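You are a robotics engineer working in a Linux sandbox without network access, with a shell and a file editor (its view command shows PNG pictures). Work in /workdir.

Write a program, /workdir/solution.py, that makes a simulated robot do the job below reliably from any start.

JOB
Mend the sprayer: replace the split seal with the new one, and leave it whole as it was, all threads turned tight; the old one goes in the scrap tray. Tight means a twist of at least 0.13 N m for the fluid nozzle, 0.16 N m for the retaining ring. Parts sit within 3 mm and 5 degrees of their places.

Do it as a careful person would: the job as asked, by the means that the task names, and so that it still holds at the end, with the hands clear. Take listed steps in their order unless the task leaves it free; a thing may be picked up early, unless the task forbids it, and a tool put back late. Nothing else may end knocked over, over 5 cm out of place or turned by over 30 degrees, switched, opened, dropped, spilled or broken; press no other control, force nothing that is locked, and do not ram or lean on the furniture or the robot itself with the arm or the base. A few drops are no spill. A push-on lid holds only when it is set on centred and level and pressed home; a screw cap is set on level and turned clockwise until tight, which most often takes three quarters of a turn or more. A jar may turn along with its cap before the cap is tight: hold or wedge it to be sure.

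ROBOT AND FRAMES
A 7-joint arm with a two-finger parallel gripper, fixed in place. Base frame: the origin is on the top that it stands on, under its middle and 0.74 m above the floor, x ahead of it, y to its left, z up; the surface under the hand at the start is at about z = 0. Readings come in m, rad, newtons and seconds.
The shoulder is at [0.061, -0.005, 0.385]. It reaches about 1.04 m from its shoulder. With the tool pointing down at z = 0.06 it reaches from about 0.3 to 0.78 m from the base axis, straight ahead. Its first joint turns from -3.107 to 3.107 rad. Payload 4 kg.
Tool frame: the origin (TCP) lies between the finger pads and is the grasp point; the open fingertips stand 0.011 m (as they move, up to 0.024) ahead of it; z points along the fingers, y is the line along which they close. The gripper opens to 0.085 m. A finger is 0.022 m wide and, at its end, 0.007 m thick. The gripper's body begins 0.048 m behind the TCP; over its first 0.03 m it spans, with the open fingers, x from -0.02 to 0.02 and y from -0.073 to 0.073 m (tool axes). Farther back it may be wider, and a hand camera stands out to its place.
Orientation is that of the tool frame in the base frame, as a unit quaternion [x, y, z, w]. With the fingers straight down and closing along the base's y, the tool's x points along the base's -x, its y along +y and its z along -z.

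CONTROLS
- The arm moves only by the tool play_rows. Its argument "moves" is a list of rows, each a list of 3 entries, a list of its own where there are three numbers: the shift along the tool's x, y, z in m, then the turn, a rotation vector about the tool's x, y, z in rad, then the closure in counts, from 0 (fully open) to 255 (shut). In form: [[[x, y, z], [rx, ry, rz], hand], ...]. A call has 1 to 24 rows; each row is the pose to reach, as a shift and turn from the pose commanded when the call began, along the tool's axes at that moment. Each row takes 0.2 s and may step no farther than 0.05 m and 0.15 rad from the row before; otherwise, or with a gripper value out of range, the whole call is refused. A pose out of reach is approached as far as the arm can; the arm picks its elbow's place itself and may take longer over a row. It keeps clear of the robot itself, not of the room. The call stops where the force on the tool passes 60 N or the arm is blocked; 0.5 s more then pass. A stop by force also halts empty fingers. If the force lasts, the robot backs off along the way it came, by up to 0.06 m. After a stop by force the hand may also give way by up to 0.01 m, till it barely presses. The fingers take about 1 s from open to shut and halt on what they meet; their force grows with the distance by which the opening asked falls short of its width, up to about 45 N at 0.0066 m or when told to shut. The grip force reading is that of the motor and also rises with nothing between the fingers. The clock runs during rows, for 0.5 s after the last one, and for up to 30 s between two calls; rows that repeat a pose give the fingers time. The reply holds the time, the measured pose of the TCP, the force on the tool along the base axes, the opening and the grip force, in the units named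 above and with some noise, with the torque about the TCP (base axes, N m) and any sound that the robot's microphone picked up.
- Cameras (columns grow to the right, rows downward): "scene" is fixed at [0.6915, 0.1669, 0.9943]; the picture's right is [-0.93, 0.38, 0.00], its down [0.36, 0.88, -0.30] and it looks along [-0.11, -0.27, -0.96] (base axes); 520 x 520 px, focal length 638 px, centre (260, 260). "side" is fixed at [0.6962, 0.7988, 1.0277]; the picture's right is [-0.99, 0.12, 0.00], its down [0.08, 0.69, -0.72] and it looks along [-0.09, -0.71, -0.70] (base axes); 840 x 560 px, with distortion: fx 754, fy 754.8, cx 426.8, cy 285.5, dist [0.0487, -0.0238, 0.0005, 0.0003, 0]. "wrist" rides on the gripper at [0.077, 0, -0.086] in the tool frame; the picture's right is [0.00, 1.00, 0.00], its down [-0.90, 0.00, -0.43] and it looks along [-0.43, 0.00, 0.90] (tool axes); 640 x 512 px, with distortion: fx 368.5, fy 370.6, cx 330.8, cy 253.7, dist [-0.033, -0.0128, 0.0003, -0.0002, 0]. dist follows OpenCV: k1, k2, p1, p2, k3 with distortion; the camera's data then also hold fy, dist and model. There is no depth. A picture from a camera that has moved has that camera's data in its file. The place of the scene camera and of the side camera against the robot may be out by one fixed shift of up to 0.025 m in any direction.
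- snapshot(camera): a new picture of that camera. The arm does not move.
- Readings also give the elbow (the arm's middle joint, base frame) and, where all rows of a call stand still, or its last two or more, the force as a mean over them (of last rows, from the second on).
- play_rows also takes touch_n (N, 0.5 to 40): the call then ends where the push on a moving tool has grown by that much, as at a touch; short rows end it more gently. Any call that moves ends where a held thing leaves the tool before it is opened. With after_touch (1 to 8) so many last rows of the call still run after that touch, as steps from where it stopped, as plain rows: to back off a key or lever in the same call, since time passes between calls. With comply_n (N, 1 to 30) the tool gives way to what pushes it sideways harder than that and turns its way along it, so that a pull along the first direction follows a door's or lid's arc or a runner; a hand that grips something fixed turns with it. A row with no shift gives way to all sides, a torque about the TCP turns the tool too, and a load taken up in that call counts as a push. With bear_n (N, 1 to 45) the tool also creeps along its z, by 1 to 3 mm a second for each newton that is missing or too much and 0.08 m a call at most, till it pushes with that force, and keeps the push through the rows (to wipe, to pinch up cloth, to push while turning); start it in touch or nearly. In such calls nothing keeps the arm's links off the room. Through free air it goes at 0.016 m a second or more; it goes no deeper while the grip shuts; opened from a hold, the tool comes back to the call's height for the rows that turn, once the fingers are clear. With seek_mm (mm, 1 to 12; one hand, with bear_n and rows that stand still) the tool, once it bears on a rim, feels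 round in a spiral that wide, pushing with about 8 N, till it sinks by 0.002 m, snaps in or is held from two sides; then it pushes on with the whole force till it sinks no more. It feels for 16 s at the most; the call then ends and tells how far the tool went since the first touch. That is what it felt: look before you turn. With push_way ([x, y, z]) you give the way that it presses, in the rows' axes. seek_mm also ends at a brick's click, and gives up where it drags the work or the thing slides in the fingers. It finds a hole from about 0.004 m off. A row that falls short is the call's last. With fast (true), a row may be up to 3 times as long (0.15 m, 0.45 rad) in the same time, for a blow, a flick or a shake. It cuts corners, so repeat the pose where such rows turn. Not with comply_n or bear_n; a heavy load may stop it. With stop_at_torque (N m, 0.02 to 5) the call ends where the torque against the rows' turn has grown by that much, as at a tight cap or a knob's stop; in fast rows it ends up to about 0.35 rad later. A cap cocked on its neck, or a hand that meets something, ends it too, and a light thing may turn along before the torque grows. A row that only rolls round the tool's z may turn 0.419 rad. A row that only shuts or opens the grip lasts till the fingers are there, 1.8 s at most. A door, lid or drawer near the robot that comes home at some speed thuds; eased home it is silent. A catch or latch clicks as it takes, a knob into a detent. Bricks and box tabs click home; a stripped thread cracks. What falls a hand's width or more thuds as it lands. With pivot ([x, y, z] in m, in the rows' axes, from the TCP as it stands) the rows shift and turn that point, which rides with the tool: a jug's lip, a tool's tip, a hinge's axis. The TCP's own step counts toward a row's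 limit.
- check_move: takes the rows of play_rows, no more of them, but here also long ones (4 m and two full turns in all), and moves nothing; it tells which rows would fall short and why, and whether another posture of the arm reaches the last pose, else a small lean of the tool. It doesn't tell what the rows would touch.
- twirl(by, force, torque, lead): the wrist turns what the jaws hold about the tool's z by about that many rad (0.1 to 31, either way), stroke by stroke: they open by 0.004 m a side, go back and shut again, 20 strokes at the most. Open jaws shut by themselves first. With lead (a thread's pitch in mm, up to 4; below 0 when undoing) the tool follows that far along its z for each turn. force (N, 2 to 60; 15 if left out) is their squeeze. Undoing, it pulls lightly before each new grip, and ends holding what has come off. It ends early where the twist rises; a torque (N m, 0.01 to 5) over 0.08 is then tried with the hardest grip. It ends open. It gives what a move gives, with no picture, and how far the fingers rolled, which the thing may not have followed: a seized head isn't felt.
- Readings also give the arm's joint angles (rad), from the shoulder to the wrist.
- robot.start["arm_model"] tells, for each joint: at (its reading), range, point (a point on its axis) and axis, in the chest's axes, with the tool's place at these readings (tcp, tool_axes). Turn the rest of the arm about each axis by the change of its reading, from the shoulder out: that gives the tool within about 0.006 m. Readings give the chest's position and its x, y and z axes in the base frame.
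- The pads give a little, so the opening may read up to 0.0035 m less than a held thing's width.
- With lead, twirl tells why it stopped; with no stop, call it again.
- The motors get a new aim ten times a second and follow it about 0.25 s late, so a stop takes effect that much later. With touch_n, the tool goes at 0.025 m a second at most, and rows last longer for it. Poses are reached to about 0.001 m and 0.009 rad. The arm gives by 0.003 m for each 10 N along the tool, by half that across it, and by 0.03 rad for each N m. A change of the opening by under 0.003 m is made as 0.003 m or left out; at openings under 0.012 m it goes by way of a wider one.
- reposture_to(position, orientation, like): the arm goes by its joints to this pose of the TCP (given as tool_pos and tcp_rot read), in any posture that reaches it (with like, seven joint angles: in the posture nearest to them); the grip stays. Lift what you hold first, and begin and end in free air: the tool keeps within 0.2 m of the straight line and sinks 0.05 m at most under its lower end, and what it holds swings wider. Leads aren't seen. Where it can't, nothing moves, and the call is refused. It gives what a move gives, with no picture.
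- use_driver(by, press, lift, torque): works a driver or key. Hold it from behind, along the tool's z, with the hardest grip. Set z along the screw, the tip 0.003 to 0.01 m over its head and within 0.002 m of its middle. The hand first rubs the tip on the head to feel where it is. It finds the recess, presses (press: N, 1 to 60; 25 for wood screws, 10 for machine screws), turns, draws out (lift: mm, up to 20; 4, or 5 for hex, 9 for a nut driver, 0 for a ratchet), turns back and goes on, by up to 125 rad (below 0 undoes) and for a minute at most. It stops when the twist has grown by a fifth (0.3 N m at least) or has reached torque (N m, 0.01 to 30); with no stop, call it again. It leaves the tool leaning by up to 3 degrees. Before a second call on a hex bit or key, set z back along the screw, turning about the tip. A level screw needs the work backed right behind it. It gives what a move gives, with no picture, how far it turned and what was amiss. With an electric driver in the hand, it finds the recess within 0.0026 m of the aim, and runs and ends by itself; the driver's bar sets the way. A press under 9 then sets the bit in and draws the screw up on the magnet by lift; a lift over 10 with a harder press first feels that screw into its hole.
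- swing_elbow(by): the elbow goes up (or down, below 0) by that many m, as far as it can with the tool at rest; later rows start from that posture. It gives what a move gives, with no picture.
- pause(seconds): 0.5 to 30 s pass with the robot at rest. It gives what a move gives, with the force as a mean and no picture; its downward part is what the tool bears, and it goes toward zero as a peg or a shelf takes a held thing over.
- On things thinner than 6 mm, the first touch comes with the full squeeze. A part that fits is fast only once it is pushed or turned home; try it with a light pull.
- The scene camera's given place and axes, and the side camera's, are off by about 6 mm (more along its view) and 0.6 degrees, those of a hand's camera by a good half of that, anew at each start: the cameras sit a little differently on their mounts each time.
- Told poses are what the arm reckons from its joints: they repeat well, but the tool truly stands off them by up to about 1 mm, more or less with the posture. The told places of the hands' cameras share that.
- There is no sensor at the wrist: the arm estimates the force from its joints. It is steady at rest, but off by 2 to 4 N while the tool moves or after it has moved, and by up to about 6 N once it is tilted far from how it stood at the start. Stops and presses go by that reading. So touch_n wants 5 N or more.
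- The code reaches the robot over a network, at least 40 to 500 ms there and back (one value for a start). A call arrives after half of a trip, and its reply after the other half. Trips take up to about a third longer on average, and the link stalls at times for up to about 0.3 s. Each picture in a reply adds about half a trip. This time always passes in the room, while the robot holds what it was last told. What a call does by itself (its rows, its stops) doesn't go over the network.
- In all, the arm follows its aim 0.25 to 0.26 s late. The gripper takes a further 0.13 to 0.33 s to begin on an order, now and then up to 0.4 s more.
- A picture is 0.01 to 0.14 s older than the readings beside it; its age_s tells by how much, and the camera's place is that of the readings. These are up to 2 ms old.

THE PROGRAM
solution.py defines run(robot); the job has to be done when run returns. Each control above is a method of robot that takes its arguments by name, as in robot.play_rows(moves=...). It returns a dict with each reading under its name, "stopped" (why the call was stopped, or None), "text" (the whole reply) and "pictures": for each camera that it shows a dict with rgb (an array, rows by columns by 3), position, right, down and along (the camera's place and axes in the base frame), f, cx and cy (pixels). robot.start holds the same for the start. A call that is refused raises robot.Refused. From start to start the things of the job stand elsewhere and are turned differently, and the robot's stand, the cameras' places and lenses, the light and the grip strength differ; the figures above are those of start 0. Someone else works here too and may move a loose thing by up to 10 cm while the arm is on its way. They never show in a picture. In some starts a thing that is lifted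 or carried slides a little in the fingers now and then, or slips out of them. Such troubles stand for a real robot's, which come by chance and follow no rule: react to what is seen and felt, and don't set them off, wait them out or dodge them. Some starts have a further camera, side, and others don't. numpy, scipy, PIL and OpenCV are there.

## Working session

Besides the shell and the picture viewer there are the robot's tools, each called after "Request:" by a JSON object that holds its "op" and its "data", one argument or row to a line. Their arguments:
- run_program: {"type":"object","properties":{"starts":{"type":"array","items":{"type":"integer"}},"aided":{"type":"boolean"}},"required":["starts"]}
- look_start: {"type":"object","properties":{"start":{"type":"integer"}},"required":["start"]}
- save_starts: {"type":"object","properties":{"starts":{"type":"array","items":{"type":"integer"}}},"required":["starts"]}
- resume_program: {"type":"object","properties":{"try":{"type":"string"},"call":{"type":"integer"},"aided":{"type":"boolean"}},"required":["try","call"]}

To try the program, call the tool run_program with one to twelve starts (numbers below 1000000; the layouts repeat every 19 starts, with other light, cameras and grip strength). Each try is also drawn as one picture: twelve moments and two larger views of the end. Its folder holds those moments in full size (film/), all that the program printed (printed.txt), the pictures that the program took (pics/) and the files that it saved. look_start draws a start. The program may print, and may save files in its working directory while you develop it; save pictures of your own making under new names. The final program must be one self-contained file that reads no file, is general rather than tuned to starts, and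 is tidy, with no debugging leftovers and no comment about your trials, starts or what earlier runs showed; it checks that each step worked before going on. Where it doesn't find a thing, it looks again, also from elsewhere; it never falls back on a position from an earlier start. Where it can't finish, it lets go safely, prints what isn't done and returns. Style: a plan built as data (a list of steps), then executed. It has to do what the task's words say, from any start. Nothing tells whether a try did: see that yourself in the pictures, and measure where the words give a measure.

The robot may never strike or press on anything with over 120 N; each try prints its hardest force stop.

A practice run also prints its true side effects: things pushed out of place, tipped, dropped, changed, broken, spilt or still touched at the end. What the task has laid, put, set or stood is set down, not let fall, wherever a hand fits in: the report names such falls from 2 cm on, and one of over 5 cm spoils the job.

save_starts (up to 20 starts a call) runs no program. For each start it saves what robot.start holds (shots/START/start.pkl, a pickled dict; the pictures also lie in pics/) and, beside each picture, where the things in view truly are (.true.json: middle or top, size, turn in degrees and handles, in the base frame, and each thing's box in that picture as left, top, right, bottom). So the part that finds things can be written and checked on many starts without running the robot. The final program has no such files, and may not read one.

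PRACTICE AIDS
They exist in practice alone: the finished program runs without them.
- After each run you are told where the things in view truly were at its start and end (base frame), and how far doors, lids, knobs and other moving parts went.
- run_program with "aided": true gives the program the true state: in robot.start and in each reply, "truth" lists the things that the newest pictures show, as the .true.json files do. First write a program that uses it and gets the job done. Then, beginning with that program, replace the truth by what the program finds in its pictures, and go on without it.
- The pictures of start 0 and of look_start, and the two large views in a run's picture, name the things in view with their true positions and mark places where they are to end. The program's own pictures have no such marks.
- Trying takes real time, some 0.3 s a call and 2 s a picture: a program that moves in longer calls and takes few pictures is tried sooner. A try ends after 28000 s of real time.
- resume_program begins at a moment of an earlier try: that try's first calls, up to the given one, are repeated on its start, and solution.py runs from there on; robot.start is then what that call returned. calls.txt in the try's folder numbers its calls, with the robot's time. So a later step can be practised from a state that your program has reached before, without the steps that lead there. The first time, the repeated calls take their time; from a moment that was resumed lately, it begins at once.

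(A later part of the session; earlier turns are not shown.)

View /workdir/tray_check2.png

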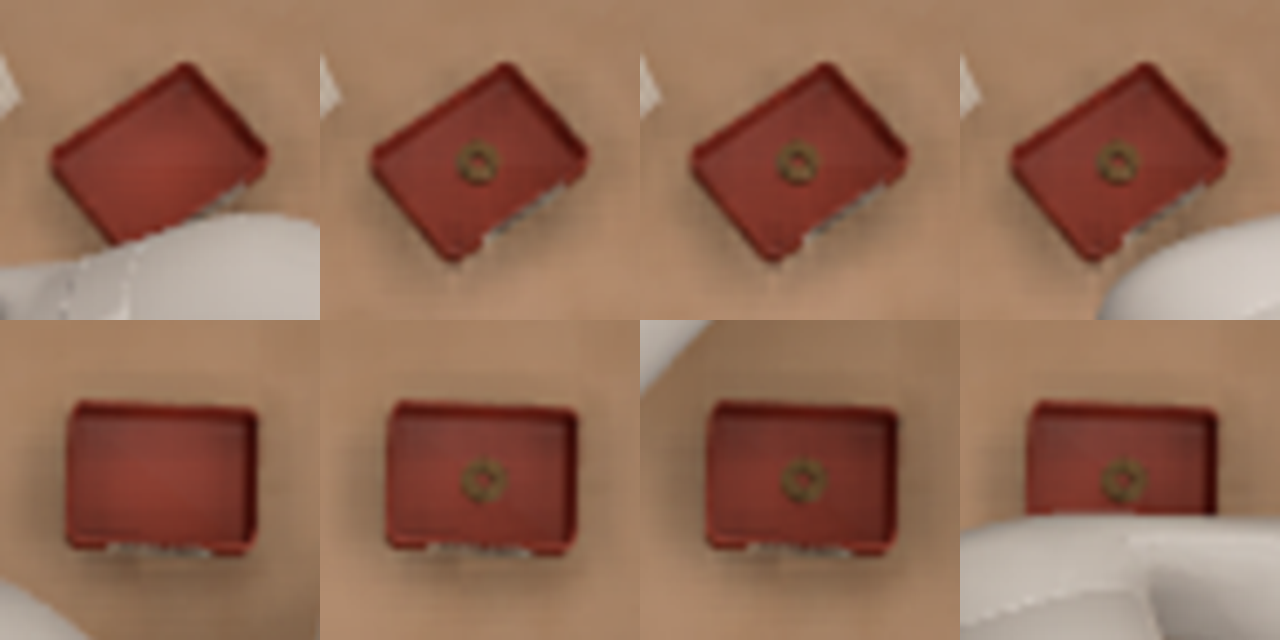

